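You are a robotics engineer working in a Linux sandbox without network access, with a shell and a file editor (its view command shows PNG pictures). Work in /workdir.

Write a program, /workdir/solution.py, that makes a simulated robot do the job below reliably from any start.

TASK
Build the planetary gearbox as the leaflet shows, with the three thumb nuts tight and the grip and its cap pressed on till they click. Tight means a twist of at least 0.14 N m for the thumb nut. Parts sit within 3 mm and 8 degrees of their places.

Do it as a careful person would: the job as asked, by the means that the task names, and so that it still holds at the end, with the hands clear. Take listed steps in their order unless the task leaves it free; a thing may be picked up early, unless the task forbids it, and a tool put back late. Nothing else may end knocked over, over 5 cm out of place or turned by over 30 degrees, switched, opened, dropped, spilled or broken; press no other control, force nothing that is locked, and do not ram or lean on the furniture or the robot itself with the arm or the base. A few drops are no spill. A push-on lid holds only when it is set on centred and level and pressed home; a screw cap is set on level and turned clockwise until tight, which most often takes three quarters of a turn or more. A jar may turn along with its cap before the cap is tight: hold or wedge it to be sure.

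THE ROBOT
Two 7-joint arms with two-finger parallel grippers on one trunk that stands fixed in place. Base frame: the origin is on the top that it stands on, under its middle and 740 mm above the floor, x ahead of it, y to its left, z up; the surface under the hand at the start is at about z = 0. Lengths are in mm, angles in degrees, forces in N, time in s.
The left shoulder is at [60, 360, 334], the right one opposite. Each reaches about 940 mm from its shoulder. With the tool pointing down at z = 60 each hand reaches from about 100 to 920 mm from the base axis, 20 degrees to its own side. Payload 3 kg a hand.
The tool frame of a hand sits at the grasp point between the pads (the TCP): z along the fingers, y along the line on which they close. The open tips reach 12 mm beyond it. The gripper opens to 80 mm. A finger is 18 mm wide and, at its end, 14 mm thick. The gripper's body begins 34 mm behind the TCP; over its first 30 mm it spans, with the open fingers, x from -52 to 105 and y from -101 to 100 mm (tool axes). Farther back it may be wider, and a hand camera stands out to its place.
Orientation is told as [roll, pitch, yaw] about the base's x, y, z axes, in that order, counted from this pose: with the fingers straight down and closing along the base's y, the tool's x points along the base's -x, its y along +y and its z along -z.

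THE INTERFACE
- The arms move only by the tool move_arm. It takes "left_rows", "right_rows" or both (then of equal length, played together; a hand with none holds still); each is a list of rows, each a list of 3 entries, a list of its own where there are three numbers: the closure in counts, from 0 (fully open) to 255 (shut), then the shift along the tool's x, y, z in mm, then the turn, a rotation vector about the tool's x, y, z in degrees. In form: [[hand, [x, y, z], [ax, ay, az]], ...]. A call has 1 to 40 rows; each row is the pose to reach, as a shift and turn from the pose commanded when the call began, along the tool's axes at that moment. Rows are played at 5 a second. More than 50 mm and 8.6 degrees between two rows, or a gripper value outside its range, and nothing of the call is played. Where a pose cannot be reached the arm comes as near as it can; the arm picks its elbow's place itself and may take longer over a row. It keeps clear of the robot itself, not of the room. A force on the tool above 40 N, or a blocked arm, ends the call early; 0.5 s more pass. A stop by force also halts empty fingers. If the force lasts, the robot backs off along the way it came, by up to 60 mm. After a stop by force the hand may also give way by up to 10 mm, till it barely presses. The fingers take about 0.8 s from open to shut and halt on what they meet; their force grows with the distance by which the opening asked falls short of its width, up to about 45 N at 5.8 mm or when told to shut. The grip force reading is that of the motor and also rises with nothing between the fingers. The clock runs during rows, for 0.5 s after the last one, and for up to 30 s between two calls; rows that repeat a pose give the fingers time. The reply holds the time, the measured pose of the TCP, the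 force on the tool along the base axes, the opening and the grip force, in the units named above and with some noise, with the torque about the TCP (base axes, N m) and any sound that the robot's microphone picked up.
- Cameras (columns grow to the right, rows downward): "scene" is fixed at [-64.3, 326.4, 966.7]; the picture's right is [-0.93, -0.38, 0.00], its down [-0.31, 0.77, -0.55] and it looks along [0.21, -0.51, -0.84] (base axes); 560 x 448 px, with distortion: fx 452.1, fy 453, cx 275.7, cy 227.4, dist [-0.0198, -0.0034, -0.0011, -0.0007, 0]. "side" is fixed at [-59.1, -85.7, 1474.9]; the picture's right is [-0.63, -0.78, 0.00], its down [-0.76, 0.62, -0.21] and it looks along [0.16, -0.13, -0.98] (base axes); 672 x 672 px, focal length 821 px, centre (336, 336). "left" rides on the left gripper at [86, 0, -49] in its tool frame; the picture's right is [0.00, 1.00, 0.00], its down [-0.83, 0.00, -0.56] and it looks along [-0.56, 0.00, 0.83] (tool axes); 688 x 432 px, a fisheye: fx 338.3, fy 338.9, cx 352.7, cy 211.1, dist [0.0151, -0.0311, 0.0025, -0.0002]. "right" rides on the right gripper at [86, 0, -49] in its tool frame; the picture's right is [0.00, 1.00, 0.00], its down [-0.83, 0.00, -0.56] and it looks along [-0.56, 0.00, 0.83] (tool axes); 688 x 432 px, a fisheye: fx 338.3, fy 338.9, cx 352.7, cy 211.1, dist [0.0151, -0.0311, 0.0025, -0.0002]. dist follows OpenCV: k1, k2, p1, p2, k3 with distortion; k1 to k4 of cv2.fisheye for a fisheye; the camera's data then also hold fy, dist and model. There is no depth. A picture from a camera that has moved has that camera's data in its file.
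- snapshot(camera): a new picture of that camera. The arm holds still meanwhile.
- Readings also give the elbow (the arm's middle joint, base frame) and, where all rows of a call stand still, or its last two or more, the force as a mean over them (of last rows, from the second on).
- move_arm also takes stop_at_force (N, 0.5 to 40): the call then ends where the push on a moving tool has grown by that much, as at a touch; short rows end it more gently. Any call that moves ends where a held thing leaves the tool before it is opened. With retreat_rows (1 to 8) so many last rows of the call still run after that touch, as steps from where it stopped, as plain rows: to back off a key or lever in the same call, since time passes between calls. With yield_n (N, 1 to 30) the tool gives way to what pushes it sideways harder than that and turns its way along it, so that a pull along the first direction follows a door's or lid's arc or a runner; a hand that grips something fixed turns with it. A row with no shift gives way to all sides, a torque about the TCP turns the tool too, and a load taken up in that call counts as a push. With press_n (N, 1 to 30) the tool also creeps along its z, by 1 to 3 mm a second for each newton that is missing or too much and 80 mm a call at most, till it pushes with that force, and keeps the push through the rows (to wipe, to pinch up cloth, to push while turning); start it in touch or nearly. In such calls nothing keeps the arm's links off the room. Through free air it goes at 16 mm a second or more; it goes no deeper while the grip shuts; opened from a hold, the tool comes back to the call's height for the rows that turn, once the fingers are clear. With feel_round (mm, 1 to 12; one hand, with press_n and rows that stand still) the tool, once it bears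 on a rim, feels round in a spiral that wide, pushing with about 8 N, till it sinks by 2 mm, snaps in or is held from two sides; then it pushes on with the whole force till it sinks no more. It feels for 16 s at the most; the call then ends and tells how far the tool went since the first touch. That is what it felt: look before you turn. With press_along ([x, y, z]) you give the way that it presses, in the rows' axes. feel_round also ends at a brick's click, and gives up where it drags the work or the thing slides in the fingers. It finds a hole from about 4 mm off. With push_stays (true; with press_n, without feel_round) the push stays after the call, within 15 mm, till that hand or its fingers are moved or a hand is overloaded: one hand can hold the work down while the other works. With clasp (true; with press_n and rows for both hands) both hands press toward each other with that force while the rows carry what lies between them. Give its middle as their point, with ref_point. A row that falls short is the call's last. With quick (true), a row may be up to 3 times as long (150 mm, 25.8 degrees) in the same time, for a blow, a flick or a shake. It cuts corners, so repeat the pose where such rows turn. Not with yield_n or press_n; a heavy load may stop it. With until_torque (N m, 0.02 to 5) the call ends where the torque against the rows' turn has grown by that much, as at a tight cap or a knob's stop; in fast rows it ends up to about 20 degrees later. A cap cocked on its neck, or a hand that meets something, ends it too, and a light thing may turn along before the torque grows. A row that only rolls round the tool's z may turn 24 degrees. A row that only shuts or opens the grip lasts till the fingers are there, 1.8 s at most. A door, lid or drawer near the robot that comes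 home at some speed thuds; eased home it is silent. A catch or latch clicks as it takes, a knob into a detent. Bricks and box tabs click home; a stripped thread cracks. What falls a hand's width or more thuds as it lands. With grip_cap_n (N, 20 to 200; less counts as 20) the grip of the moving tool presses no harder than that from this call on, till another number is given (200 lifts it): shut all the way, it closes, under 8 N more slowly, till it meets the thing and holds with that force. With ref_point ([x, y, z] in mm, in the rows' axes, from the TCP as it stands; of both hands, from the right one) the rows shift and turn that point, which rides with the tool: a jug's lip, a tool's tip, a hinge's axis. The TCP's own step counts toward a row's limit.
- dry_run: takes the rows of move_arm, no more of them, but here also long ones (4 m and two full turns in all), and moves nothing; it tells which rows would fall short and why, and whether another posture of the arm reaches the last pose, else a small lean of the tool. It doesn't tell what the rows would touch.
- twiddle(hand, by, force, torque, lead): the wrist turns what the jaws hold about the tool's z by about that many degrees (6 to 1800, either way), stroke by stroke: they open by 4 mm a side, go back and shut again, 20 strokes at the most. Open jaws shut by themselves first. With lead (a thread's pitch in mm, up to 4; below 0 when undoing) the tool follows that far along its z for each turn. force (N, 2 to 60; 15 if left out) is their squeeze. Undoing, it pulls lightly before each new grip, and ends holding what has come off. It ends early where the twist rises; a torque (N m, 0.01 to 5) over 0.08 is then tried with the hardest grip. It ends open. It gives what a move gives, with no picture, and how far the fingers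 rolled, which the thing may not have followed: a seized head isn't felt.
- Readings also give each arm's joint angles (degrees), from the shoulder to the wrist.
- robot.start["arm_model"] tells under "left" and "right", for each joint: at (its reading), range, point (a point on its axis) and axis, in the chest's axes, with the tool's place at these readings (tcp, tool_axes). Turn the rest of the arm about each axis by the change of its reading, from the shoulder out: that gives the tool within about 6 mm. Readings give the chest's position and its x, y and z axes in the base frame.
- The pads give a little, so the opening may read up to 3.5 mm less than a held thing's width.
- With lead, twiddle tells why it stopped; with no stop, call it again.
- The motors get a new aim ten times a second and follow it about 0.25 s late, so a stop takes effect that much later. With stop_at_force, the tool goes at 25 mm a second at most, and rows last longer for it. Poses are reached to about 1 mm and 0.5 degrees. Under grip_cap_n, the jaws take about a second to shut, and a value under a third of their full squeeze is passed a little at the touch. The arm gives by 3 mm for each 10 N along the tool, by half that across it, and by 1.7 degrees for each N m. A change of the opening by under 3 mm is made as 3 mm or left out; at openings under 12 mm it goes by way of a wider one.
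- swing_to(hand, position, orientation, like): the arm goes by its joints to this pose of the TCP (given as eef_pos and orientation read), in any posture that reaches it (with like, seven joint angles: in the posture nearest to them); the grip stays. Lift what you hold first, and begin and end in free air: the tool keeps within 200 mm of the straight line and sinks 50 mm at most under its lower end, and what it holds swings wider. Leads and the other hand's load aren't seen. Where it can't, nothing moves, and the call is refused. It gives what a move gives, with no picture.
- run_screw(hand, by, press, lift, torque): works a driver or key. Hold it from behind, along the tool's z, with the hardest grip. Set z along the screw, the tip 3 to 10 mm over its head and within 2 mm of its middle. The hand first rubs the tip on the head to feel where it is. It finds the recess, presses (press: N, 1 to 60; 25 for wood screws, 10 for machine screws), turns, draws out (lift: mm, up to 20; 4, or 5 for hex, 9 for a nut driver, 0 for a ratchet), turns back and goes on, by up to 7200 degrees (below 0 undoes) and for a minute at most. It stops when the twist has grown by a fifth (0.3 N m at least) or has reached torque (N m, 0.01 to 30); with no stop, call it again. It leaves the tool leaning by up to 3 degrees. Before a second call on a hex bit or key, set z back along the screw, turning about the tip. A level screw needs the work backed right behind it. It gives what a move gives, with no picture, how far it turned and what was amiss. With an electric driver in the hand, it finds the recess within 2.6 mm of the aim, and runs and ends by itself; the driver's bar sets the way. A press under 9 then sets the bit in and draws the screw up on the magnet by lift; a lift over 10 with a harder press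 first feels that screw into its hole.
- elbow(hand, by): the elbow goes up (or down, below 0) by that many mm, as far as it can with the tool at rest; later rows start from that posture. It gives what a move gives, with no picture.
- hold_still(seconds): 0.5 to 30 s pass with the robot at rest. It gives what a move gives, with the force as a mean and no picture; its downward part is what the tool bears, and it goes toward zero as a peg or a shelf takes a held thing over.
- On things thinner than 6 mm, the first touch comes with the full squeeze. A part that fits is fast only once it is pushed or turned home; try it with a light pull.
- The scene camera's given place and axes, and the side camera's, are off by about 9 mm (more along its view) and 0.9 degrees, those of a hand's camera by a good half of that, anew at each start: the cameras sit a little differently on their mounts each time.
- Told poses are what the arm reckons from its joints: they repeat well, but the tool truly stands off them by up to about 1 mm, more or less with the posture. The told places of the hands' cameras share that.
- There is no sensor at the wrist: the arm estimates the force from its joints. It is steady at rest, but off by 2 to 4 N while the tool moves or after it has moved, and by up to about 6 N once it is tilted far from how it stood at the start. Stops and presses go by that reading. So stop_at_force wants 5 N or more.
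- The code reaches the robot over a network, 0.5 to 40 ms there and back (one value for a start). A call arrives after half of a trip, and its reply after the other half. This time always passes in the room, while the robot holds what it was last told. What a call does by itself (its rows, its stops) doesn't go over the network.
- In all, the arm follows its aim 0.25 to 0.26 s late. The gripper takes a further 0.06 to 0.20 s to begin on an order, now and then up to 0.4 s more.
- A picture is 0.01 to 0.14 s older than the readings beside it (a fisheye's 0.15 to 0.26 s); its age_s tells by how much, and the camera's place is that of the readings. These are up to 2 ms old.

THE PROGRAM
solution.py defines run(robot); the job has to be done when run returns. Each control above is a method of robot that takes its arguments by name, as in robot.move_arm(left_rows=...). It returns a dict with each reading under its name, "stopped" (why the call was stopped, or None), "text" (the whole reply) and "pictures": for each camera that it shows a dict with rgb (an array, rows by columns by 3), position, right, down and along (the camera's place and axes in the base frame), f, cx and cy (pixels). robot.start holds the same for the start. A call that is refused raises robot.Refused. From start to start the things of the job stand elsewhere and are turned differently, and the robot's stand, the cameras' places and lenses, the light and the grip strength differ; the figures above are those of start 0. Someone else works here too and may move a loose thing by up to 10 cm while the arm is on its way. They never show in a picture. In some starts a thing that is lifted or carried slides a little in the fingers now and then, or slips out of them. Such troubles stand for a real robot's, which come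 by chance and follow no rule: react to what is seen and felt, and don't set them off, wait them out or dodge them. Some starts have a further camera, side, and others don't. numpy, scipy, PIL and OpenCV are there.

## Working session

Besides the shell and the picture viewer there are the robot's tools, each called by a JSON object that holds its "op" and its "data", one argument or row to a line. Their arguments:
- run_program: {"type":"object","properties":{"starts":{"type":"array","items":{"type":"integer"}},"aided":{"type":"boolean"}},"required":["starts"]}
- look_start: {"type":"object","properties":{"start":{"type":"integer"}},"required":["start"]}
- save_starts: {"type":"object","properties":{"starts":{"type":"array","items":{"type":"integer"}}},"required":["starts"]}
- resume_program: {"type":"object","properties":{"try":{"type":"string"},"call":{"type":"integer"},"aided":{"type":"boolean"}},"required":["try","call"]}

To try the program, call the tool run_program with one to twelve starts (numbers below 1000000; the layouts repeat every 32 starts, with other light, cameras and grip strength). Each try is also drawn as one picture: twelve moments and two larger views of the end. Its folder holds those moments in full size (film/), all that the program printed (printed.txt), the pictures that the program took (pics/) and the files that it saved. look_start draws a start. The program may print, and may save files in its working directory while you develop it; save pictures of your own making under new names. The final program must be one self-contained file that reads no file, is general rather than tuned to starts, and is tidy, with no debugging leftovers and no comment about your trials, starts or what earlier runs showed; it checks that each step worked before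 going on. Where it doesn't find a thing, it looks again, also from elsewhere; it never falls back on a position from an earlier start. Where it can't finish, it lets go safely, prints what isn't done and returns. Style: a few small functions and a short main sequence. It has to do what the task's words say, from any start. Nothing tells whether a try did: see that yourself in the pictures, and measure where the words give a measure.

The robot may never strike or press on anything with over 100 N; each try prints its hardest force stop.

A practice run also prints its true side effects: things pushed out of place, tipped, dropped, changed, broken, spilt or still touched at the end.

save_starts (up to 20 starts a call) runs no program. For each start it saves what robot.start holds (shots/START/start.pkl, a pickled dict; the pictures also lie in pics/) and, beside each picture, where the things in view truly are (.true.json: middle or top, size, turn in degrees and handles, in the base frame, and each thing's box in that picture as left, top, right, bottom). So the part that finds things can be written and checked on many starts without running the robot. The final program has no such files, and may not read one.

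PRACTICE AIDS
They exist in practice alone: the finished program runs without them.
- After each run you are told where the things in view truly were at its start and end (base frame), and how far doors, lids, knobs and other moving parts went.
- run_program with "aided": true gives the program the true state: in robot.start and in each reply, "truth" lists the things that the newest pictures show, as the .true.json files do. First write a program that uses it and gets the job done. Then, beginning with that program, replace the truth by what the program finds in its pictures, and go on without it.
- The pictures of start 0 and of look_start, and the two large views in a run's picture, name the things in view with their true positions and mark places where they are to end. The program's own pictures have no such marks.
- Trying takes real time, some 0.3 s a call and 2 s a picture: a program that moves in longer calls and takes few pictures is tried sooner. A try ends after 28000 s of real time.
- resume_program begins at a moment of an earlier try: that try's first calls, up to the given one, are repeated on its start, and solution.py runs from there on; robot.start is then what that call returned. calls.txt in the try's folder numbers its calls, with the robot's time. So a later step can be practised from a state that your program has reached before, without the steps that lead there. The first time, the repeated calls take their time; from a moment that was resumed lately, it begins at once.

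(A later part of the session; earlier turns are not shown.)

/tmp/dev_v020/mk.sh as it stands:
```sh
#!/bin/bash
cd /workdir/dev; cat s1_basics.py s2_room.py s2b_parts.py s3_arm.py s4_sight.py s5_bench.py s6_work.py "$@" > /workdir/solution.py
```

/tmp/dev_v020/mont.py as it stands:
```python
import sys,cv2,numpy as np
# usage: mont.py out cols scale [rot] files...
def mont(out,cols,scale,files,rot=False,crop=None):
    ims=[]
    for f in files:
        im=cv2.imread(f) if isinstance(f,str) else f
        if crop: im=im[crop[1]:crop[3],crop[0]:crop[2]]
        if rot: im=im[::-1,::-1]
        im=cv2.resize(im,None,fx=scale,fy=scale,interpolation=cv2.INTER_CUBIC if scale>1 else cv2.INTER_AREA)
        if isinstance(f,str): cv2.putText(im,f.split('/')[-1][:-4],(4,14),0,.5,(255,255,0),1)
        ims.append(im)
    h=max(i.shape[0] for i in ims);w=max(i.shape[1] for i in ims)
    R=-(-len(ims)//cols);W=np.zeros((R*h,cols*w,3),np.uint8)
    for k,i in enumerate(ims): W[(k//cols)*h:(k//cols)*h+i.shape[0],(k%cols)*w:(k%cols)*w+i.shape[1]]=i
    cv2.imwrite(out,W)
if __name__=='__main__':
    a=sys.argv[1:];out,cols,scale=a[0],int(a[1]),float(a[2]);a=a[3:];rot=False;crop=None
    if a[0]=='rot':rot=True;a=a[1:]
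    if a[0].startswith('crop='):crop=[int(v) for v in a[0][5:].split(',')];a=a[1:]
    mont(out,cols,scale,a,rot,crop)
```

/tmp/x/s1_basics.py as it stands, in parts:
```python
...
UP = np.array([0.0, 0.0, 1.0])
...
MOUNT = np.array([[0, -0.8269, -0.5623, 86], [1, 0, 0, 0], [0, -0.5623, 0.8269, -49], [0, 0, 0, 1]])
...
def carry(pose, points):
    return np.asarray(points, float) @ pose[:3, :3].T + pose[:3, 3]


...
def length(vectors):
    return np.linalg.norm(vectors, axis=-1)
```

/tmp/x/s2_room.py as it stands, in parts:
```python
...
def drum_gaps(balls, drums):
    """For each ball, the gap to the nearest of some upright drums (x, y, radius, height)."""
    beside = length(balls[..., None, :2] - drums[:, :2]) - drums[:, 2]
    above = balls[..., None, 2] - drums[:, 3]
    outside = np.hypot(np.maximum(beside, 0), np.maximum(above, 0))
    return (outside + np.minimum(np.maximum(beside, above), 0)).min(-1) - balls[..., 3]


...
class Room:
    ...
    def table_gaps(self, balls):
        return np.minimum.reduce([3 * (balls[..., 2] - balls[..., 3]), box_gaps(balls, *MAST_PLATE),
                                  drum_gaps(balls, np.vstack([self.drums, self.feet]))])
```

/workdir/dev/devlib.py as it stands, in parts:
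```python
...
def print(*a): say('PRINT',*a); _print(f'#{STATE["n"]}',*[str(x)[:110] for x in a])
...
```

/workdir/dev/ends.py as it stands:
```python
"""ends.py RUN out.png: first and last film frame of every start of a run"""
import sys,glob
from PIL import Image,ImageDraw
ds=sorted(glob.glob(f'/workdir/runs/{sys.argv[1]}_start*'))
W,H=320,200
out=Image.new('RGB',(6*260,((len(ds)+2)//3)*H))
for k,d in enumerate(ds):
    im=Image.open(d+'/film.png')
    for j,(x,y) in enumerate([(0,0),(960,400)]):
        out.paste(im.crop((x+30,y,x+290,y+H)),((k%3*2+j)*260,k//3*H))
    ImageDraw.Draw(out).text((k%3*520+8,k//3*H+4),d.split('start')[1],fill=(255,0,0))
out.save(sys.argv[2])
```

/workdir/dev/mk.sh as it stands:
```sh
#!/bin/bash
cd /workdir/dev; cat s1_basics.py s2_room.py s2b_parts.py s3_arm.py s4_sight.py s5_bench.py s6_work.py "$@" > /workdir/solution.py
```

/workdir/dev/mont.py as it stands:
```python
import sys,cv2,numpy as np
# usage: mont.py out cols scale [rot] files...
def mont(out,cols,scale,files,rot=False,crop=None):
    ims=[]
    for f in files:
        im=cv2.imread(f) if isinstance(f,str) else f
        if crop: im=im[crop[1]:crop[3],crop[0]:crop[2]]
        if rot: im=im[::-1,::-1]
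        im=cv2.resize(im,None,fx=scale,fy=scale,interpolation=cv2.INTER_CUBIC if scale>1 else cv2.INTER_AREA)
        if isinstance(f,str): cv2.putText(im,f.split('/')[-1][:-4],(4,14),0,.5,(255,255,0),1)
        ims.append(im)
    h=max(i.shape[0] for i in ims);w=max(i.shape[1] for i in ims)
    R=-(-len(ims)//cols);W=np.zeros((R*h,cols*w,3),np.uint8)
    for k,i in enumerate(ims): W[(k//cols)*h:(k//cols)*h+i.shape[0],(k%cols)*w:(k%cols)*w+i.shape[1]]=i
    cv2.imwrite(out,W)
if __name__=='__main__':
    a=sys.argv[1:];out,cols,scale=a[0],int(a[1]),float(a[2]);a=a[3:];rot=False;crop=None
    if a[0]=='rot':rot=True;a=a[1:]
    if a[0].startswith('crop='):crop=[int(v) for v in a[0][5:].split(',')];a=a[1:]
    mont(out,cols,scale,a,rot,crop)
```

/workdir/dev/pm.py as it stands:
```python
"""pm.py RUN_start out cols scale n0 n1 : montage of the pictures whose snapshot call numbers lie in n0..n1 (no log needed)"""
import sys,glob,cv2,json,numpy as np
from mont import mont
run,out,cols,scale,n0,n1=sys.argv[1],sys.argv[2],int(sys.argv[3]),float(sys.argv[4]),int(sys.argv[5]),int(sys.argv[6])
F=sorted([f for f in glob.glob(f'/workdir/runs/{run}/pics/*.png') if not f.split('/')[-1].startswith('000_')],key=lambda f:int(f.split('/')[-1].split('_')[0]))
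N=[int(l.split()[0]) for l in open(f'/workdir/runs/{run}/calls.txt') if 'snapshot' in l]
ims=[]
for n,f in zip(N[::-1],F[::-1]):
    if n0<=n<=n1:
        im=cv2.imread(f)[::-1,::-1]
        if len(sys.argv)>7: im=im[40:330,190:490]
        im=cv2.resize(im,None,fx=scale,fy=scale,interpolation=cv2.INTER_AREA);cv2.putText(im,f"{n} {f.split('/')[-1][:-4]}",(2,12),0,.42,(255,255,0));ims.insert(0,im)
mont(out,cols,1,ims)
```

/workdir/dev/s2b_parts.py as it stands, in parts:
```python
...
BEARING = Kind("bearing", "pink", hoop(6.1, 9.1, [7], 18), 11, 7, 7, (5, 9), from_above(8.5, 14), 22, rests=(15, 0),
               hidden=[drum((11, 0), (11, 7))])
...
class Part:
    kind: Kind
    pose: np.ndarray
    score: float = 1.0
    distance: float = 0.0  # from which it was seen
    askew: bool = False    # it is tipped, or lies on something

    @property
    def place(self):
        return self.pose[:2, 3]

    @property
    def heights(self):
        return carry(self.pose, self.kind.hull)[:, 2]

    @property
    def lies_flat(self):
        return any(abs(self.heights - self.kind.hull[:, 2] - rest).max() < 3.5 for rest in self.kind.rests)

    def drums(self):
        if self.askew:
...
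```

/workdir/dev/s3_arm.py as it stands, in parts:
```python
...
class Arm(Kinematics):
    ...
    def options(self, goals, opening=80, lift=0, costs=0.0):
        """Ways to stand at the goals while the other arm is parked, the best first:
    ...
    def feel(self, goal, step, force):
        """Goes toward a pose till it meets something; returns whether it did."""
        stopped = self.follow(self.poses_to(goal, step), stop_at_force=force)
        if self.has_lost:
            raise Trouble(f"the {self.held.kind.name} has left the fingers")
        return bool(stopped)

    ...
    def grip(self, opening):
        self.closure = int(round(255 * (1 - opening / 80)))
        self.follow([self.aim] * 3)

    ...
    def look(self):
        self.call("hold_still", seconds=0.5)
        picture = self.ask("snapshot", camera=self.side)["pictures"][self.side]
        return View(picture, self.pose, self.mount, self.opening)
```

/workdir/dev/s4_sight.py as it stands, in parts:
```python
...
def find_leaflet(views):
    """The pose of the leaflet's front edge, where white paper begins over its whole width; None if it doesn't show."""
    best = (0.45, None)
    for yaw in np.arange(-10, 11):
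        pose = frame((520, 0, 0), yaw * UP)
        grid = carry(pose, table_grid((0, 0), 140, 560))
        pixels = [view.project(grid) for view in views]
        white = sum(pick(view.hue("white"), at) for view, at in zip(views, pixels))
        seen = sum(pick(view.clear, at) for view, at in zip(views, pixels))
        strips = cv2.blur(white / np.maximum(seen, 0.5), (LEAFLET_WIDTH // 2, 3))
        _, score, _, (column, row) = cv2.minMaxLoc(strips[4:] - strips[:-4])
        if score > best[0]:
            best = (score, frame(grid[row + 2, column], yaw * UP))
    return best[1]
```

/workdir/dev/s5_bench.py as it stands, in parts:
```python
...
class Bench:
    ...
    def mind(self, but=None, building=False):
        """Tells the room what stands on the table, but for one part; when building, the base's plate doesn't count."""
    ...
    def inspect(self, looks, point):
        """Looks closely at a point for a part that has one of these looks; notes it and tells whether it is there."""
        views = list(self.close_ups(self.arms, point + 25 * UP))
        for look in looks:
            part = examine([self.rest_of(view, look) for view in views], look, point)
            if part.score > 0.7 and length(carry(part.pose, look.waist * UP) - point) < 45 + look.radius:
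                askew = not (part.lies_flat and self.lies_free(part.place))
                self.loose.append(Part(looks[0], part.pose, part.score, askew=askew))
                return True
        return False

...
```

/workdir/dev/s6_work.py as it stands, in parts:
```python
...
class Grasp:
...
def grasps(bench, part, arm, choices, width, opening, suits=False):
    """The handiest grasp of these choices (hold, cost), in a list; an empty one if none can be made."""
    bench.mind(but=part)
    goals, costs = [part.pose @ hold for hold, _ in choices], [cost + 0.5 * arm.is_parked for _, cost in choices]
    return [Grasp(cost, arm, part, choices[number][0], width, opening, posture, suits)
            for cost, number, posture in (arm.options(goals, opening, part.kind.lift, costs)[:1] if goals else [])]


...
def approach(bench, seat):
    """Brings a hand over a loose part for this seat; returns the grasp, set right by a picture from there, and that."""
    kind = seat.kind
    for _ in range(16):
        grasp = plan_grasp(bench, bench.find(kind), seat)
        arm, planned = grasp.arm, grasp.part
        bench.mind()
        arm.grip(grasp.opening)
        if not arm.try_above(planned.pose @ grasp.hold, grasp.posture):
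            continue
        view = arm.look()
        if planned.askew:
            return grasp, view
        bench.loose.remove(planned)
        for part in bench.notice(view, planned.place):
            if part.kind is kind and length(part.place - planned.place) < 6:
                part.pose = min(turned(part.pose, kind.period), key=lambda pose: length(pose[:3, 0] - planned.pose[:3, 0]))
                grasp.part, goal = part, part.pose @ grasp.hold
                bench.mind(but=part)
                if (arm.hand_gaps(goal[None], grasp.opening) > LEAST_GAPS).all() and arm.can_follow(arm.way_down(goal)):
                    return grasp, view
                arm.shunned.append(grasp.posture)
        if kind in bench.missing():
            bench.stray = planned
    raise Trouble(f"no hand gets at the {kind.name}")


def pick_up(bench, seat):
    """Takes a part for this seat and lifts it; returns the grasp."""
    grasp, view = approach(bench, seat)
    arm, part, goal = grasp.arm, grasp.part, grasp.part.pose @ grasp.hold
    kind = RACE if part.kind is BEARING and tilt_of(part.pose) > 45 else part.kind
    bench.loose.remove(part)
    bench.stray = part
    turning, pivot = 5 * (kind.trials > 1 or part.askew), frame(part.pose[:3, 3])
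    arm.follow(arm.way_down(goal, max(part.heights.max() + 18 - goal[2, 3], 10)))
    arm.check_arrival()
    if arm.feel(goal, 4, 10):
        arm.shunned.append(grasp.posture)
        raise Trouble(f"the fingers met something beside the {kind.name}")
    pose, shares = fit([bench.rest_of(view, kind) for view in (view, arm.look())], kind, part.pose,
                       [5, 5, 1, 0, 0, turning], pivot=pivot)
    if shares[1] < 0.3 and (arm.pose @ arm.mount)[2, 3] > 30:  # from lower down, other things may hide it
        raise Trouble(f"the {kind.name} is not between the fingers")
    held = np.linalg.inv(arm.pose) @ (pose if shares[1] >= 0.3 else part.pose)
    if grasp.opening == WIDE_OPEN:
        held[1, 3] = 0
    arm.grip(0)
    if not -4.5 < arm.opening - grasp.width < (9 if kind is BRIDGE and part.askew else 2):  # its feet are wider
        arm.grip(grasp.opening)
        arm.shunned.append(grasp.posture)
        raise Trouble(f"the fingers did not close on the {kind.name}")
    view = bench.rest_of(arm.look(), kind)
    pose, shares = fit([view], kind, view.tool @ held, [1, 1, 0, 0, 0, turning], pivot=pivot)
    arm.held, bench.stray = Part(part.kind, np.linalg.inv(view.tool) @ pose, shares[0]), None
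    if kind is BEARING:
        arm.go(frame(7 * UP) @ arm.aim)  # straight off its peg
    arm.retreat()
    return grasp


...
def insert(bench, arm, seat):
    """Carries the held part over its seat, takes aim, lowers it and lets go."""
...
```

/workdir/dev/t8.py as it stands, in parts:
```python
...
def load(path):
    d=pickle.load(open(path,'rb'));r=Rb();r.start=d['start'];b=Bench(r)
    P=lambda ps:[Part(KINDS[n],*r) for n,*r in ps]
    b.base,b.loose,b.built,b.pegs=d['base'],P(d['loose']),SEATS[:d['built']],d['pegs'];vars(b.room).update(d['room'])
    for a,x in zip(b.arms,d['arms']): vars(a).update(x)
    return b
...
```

View /tmp/a.png

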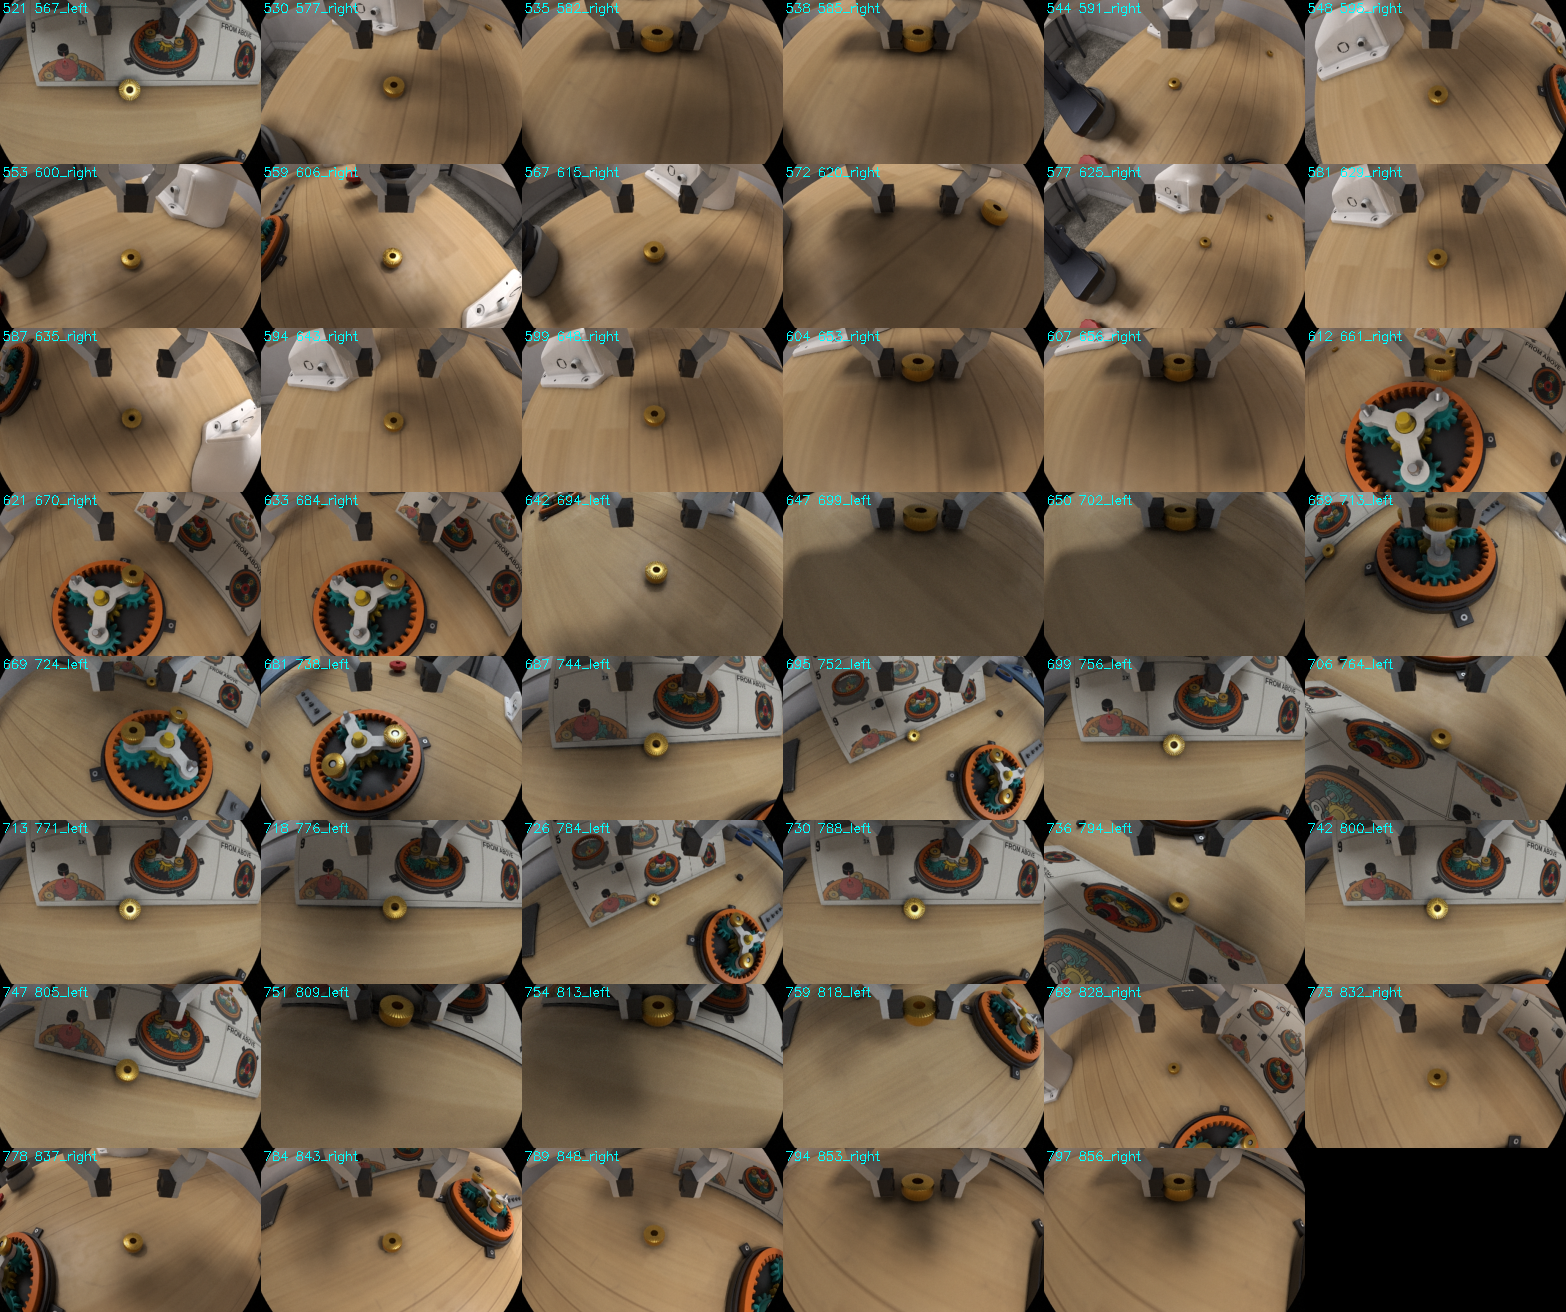

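```bash
cd /workdir/dev; python3 pm.py 036_start314 /tmp/a.png 5 0.45 470 522; python3 ends.py 036 /tmp/e.png; sed -n '484,530p' ../runs/036_start314/calls.txt | tr '\n' ';'
```

```text
484 517.4 s snapshot;485 519.7 s swing_to;486 521.6 s swing_to;487 523.4 s swing_to;488 524.1 s swing_to;489 524.1 s dry_run;490 525.1 s hold_still;491 525.2 s snapshot;492 528.6 s move_arm;493 529.9 s swing_to;494 529.9 s dry_run;495 530.9 s hold_still;496 530.9 s snapshot;497 532.5 s move_arm;498 534.4 s move_arm;499 535.9 s move_arm;500 538.1 s swing_to;501 538.1 s dry_run;502 539.1 s hold_still;503 539.1 s snapshot;504 541.2 s swing_to;505 541.3 s dry_run;506 542.3 s hold_still;507 542.3 s snapshot;508 543.5 s swing_to;509 544.8 s swing_to;510 546.5 s swing_to;511 548.1 s swing_to;512 548.1 s dry_run;513 549.1 s hold_still;514 549.1 s snapshot;515 551.2 s swing_to;516 552.9 s swing_to;517 554.0 s swing_to;518 555.9 s swing_to;519 555.9 s dry_run;520 556.9 s hold_still;521 556.9 s snapshot;522 560.4 s move_arm;523 562.3 s swing_to;524 563.4 s swing_to;525 565.0 s swing_to;526 566.8 s swing_to;527 568.5 s swing_to;528 568.5 s dry_run;529 569.5 s hold_still;530 569.5 s snapshot;
```

View /tmp/a.png

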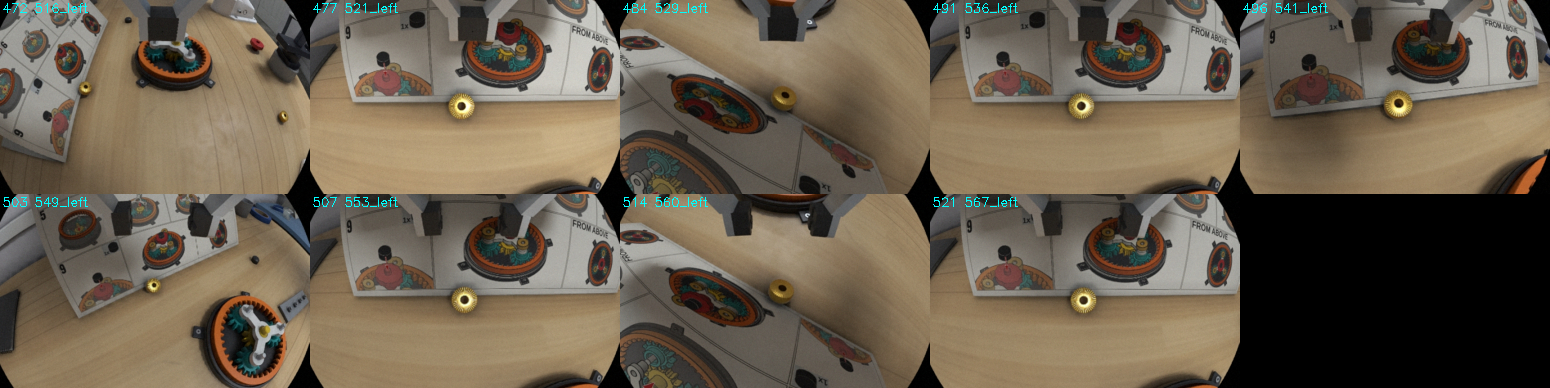

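View /tmp/e.png

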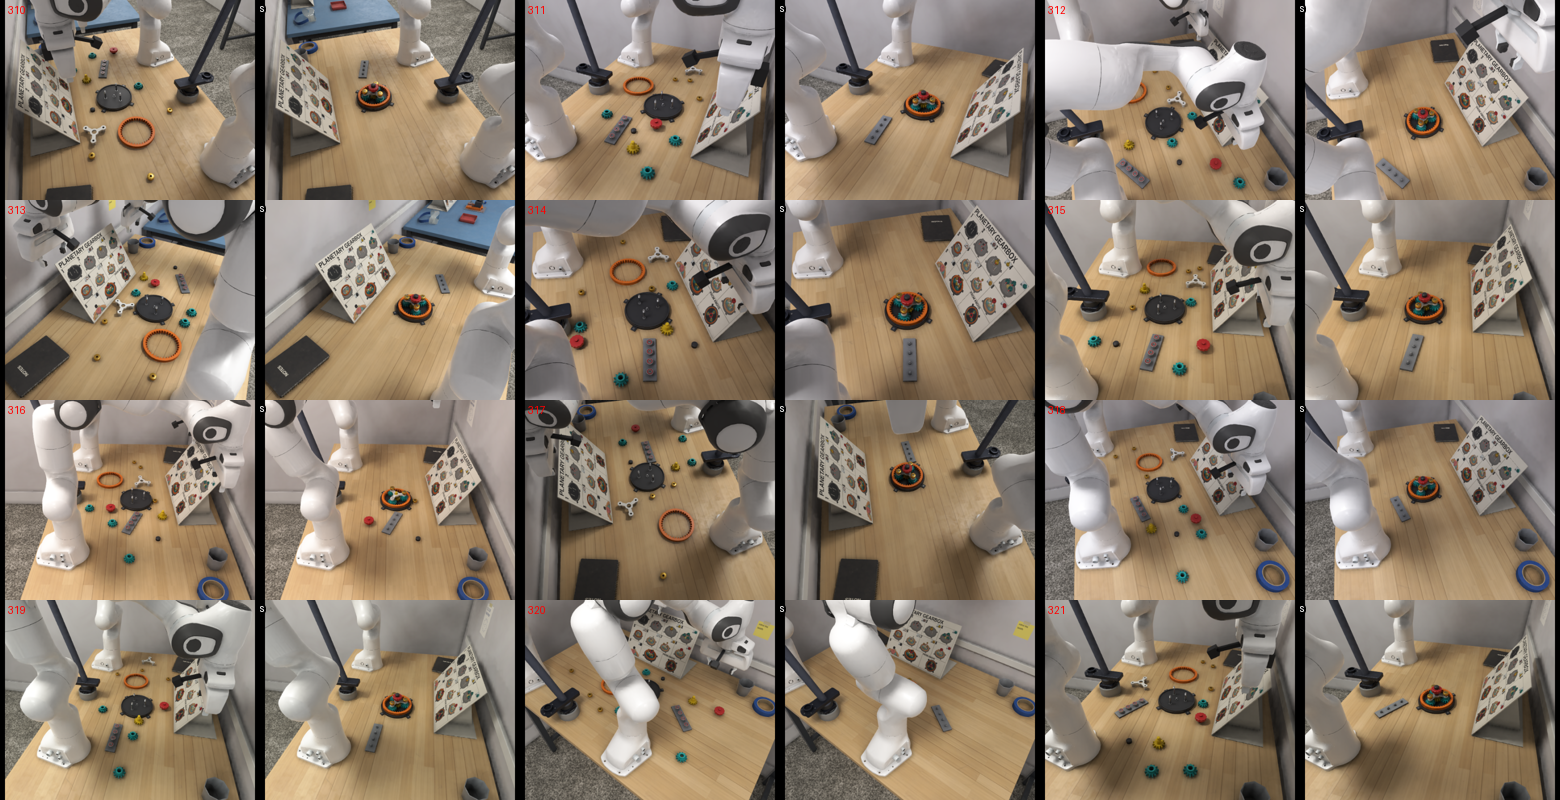

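```bash
cd /workdir/runs; for s in 208:630:-234:-89 192:641:-93:-91 300:636:17:-89 301:630:-126:-90 302:555:149:-89 303:569:-15:-87 304:630:-234:-89 305:643:110:-89 307:635:31:-90 308:643:38:-90 309:620:27:-90; do n=${s%%:*}; echo $s $(grep -h "^leaflet" 035_start$n/out.txt); done; python3 - <<'E'
import json,glob
for t in json.load(open(glob.glob('/workdir/shots/16/pics/000_side.true.json')[0] if glob.glob('/workdir/shots/16/pics/000_side.true.json') else glob.glob('/workdir/shots/16/pics/*scene.true.json')[0])):
    if 'leaflet' in t['name']: print(t)
E
```

```text
208:630:-234:-89 leaflet [ 534.12 -235.79 0. 0. 0. 1. ]
192:641:-93:-91 leaflet [546.43 -90.47 0. 0. 0. -1. ]
300:636:17:-89 leaflet [539.72 16.35 0. 0. 0. 1. ]
301:630:-126:-90 leaflet [ 536. -128. 0. 0. 0. 0.]
302:555:149:-89 leaflet [459.36 150.96 0. 0. 0. 1. ]
303:569:-15:-87 leaflet [472.9 -18.49 0. 0. 0. 3. ]
304:630:-234:-89 leaflet [ 534.05 -231.79 0. 0. 0. 1. ]
305:643:110:-89 leaflet [548. 112. 0. 0. 0. 0.]
307:635:31:-90 leaflet [540. 32. 0. 0. 0. 0.]
308:643:38:-90 leaflet [548. 38. 0. 0. 0. 0.]
309:620:27:-90 leaflet [526. 26. 0. 0. 0. 0.]Traceback (most recent call last):
  File "<stdin>", line 3, in <module>
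TypeError: string indices must be integers, not 'str'
```

```bash
cd /workdir/dev; python3 - <<'E'
def sub(f,a,b):
    s=open(f).read(); assert s.count(a)==1,(f,a,s.count(a)); open(f,'w').write(s.replace(a,b))
sub('s4_sight.py','grid[row + 2, column]','grid[row, column]')
sub('s2_room.py','''                                  drum_gaps(balls, np.vstack([self.drums, self.feet]))])
''','''                                  drum_gaps(balls, np.vstack([self.drums, self.feet]))])

    def hides(self, point, tools):
        """For each of these poses of a hand, whether what stands on the table may hide a point from its camera."""
        eyes = (np.array(tools) @ MOUNT)[:, :3, 3]
        sight = np.linspace(eyes, eyes + 0.8 * (point - eyes), 12, axis=1)
        return (drum_gaps(np.insert(sight, 3, 3, axis=2), self.drums) < 0).any(1) | (eyes[:, 2] < 30)
''')
sub('s2b_parts.py','''    @property
    def heights(self):''','''    @property
    def middle(self):
        return carry(self.pose, self.kind.waist * UP)

    @property
    def heights(self):''')
sub('s5_bench.py','length(carry(part.pose, look.waist * UP) - point)','length(part.middle - point)')
sub('s6_work.py','''    bench.mind(but=part)
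    goals, costs = [part.pose @ hold for hold, _ in choices], [cost + 0.5 * arm.is_parked for _, cost in choices]
    return [Grasp(cost, arm, part, choices[number][0], width, opening, posture, suits)
            for cost, number, posture in (arm.options(goals, opening, part.kind.lift, costs)[:1] if goals else [])]
''','''    if not choices:
        return []
    bench.mind(but=part)
    holds, costs = map(np.array, zip(*choices))
    costs = costs + 0.5 * arm.is_parked + 4 * bench.room.hides(part.middle, part.pose @ holds)
    return [Grasp(cost, arm, part, holds[number], width, opening, posture, suits)
            for cost, number, posture in arm.options(part.pose @ holds, opening, part.kind.lift, costs)[:1]]
''')
sub('s6_work.py','''    bench.stray = part
    turning, pivot''','''    bench.mind()
    bench.stray = part
    arm.shunned.append(grasp.posture)  # until it has worked
    turning, pivot''')
sub('s6_work.py','''    if arm.feel(goal, 4, 10):
        arm.shunned.append(grasp.posture)
''','''    if arm.feel(goal, 4, 10):
''')
sub('s6_work.py','''    if shares[1] < 0.3 and (arm.pose @ arm.mount)[2, 3] > 30:  # from lower down, other things may hide it
''','''    if shares[1] < 0.3 and not bench.room.hides(part.middle, [goal]):
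''')
sub('s6_work.py','''        arm.grip(grasp.opening)
        arm.shunned.append(grasp.posture)
''','''        arm.grip(grasp.opening)
''')
sub('s6_work.py','''shares[0]), None
    if kind is BEARING:''','''shares[0]), None
    arm.shunned.pop()
    if kind is BEARING:''')
E
sed -n '/^def pick_up/,/^def see_hold/p' s6_work.py; cat e20.py; cat plan.py | sed -n 5,60p
```

```text
def pick_up(bench, seat):
    """Takes a part for this seat and lifts it; returns the grasp."""
    grasp, view = approach(bench, seat)
    arm, part, goal = grasp.arm, grasp.part, grasp.part.pose @ grasp.hold
    kind = RACE if part.kind is BEARING and tilt_of(part.pose) > 45 else part.kind
    bench.loose.remove(part)
    bench.mind()
    bench.stray = part
    arm.shunned.append(grasp.posture)  # until it has worked
    turning, pivot = 5 * (kind.trials > 1 or part.askew), frame(part.pose[:3, 3])
    arm.follow(arm.way_down(goal, max(part.heights.max() + 18 - goal[2, 3], 10)))
    arm.check_arrival()
    if arm.feel(goal, 4, 10):
        raise Trouble(f"the fingers met something beside the {kind.name}")
    pose, shares = fit([bench.rest_of(view, kind) for view in (view, arm.look())], kind, part.pose,
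                       [5, 5, 1, 0, 0, turning], pivot=pivot)
    if shares[1] < 0.3 and not bench.room.hides(part.middle, [goal]):
        raise Trouble(f"the {kind.name} is not between the fingers")
    held = np.linalg.inv(arm.pose) @ (pose if shares[1] >= 0.3 else part.pose)
    if grasp.opening == WIDE_OPEN:
        held[1, 3] = 0
    arm.grip(0)
    if not -4.5 < arm.opening - grasp.width < (9 if kind is BRIDGE and part.askew else 2):  # its feet are wider
        arm.grip(grasp.opening)
        raise Trouble(f"the fingers did not close on the {kind.name}")
    view = bench.rest_of(arm.look(), kind)
    pose, shares = fit([view], kind, view.tool @ held, [1, 1, 0, 0, 0, turning], pivot=pivot)
    arm.held, bench.stray = Part(part.kind, np.linalg.inv(view.tool) @ pose, shares[0]), None
    arm.shunned.pop()
    if kind is BEARING:
        arm.go(frame(7 * UP) @ arm.aim)  # straight off its peg
    arm.retreat()
    return grasp


def see_hold(bench, arm):
def run(robot):
    bench=Bench(Spy(robot))
    try:
        bench.survey();report(bench)
        cramped=lambda p:min(length(p.place-a.shoulder[:2]) for a in bench.arms)
        part=min([p for p in bench.loose if p.kind in(NUT,CAP)],key=cramped)
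        if abs(part.place[0]-172)<10:
            for seat in SEATS[:4]: build(bench,seat)
        checkpoint(bench,'cramped')
        others=[p for p in bench.loose if p.kind is part.kind and p is not part]
        for p in others: p.kind=copy.copy(p.kind)
        seat=[s for s in SEATS if s.kind is part.kind][0]
        for k in range(4):
            try:
                free_hands(bench);g=pick_up(bench,seat);print('picked',g.suits)
                if g.suits: break
            except Trouble as t: print(t)
    except Trouble as trouble: print(f'Stopped, since {trouble}.')
    except Exception: print('CRASH');say(traceback.format_exc())
    finally: save()
    try: withdraw(bench)
    finally: save()
LAY=pickle.load(open('/workdir/dev/layouts.pkl','rb'));LAY[23]=(340,0)
def world(s):
    r=Rb();r.start=pickle.load(open(f'/workdir/shots/{s}/start.pkl','rb'));b=Bench(r)
    b.base=frame((*LAY[s],0));b.room.wall=LAY[s][1]+850
    for A in b.arms: A.reading=dict(A.reading);A.reading[A.side+'_joint angles']=PARKED;A.base=b.base
    b.room.leaflet,b.room.leaflet_reach=frame((LAY[s][0]+190,LAY[s][1],0)),225
    for t in truth(s):
        if 'leaf' in t['name']: b.room.leaflet=frame((*t['centre'][:2],0),(t['yaw']+90)*UP)@frame((-96,0,0))
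        if t['name'] in NAMES:
            k=NAMES[t['name']];p=frame((*t['centre'][:2],k.rests[0]),t['yaw']*UP)
            if k is PLANET: p=p@frame(rotvec=15*UP)
            if k is BRIDGE: p=p@frame(rotvec=90*UP)@frame((-10.5,0,0))
            b.loose.append(Part(k,p))
    b.pegs=[p.place for p in b.loose if p.kind is BEARING];b.mind()
    return b
if __name__=='__main__':
  for s in map(int,sys.argv[1:]) if sys.argv[1:] else range(32):
    b=world(s);out=[];t=time.time()
    for seat in SEATS:
        parts=[p for p in b.loose if p.kind is seat.kind]
        if not parts: out.append('?');b.built.append(seat);continue
        try:
            G=plan_grasp(b,parts,seat);arm,part,q=G.arm,G.part,G.posture;b.mind(but=part)
            low=arm.solve((part.pose@G.hold)[None],[q])[0];g=arm.gaps(low,G.opening)[:,0]
            c=arm.strain(low)[0];T=arm.tools(q)[0]
            out.append(f'{arm.side[0]}{c:.0f}'+('F' if abs(q[4])>90 else '')+('' if G.suits else f'(L{np.degrees(np.arcsin(T[2,0])):.0f}'+('W)' if G.opening==80 else ')'))+(f'<{seat.kind.name[:4]} {part.place[0]:.0f},{part.place[1]:.0f} gaps {g[0]:.0f},{g[1]:.0f},{g[2]:.0f}>' if g[0]<6 or g[1]<3 or g[2]<8 else ''))
        except Trouble: out.append(f'[{seat.kind.name} {parts[0].place}]');part=parts[0]
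        b.loose.remove(part);b.built.append(seat)
    print(s,' '.join(out),'%.0fs'%(time.time()-t),flush=True)
```

```bash
cd /workdir/dev; python3 - <<'E'
def sub(f,a,b):
    s=open(f).read(); assert s.count(a)==1,(f,a,s.count(a)); open(f,'w').write(s.replace(a,b))
sub('s6_work.py','''            bench.stray = planned
''','''            bench.stray = planned
            arm.shunned.append(grasp.posture)
''')
E
./mk.sh; cat off.py | head -20; (python3 plan.py $(seq 0 15) > plan4a.txt 2>&1 &  python3 plan.py $(seq 16 31) > plan4b.txt 2>&1; wait); cat plan4a.txt plan4b.txt | cut -c1-260
```

```text
import glob,json,pickle,time,sys
exec(''.join(open('/workdir/dev/'+f).read() for f in('s1_basics.py','s2_room.py','s2b_parts.py','s3_arm.py','s4_sight.py','s5_bench.py','s6_work.py')))
class Rb:pass
def truth(s):
    allt={}
    for f in sorted(glob.glob(f'/workdir/shots/{s%32}/pics/*.true.json')):
        for x in json.load(open(f))['things']: allt[(x['name'],tuple(x['centre']))]=x
    return list(allt.values())
np.set_printoptions(suppress=True,precision=1,linewidth=200)
0 r0(L15) r5F r0(L30) r0(L30) r0 r0 l0 r1(L30) l0 l0 l0 l1 r0(L0) r0 l0 46s
1 l0 l0 l0 l0 l0 r0 l0 l1 r0 r0 l0 l0 l0 r0 l0 13s
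2 l0 l0 l0 l0 l0 l0 r0 l0 r0 r1 l0 r0 l5F r0 r0 13s
3 l0 l0 l0 l0 r0 r0 l0 r0 r0 l0 l0 l0 l1(L42) r0 l0 23s
4 r0 r1 r1 r1 r0 l0 r0 l0 l0 r1 l5F r1(L-15) l1(L48) r0 r0 24s
5 l0 l0 r0 l0 r0(L42) l0 l1 r0(L60) r0 r0 r0 r1 l6F r0 l0 19s
6 l0 l0 l0 l0<bear 212,-315 gaps 174,6,3> r0(L30) l0 l0 l0 r1 r0 l0 l0 l0(L48) l1 l0 15s
7 l0 l0 l0 l0 r0 l0 r0 r0 r1 l0 l0 l0 l1(L54W) l0 l0 16s
8 l0 l0 r0 l0 l0 l0 r0 r0 r0 l0 l0<thum 550,374 gaps 2,10,225> l0<thum 512,321 gaps 2,10,221> l6F l0 r0 18s
9 l0 l0 l0 l0(L-15) r0 r0 l0 r0 r0 l1 l0 r0 r1<thum 63,151 gaps 360,10,6> l0 l0 16s
10 l0 l0 l0 l0 r0 r0 r0 l1 r0 r0 l0 r0 l0 l0 l0(L42W) 19s
11 l0 l0 l0 l0 r0 l0 r0 l0 r0 r0 l0 r1 l1(L30) r0 l0 21s
12 l0 l0 l0 l0 r0 l0 l0 r0(L54) r0 r0 l0 r0 l6F r0 r0 19s
13 l0 l0 l0 l0 l0 r0 l0 r0(L42) r0 l0 l0 r1(L30) l0(L54) r0 l0 30s
14 l0 l0 l0 l0 r1 r0 l0 r0(L48) l0 r0 r0 r0 l0(L54) l0 r0 20s
15 l0 l0 l0 l0 r1<sun  69,141 gaps 304,27,7> l0 r0 l0(L-15) r0 l0 l0 l5F l0(L54) l1 r0(L54) 30s
16 l1 l0 l1 r1(L30) r0 r0 l0 r0(L0) l0 l0 l0 r0 l5F r0(L48) l1(L-33W)<cap 172,-368 gaps 192,2,3> 22s
17 r0 l0 r0 l0 r0 l0 l0 l2 r0 l0 l0 r0 l1 r0(L48) r0 17s
18 l0 l0 l0 l0 r0 r0 l0 l1 r0 r0 r0 r0 r0 l0 l0 15s
19 l1 l0 l1(L42) l0<bear 182,-252 gaps 269,5,6> r1 r0 l0 l0 r0 r0 r0 l0(L54) r1(L42) l0 r6F 29s
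20 l0 l0 r0 l0 r0 l0 r0 l0(L-15) r0 r0 l0 l5F l6F r0 l0 22s
21 l0 l0 r0 l0 r0 l0 l0 l1(L30) r0 l0 l0<thum 548,321 gaps 2,11,225> l5F l0(L54W) r0 l0 17s
22 l0 l0 l0 l0 r0 r0 l0 r0 r0 l0 l0 r0 r1 r0(L30) l0 14s
23 l0 l0 l0 l0 l0 r0 l0 r0 r0 r0 l0 r0 r0 r0 l0 14s
24 l0 l0 l0(L-15) l0<bear 175,-248 gaps 287,5,3> l0 r0 l0 r0 r0 l0 l0 r0 l0 r0 l0 12s
25 l0 l0 l0 l0 r0 r0 l0 r0 r0 r0 l0 l0 l0(L48) r0 l0 18s
26 l0 l0 l0 l0 l0 l0 l0 l0(L54) r0 l0 l0 r1 l5F l1<grip 70,-81 gaps 361,1,18> r0 14s
27 l0 l0 l0 l0 r0 l0 l0 l0 r0 l0 l0 r0 r0 r0 l0 16s
28 r0 l0 l0 l0 r0 l0 l0 l1 r0 r0 r0 r0 r0 l0 r0 13s
29 l0 l0 l0 l0 l0 r0 l1(L30) r0(L54) r0 r0 r0 r0 l0 l0 r0 15s
30 l0 l0 l0 l0 l1 r0 l0 r1 r0 l0 r0 r1 l0(L54) r0 l0 18s
31 l0 l0 l0 l1<bear 215,-325 gaps 184,5,2> l0 l0 l0 r0(L30) r0 l0(L30) r0 l0 l0(L54) r0 r1(L48W)<cap 18,-256 gaps 366,8,3> 18s
```

```bash
cd /workdir/dev; ./mk.sh; awk 'length>125{print FNR": "length}' ../solution.py; mkdir -p old/v037; cp s[1-6]*_*.py ../solution.py old/v037/
```

```text
(no output)
```

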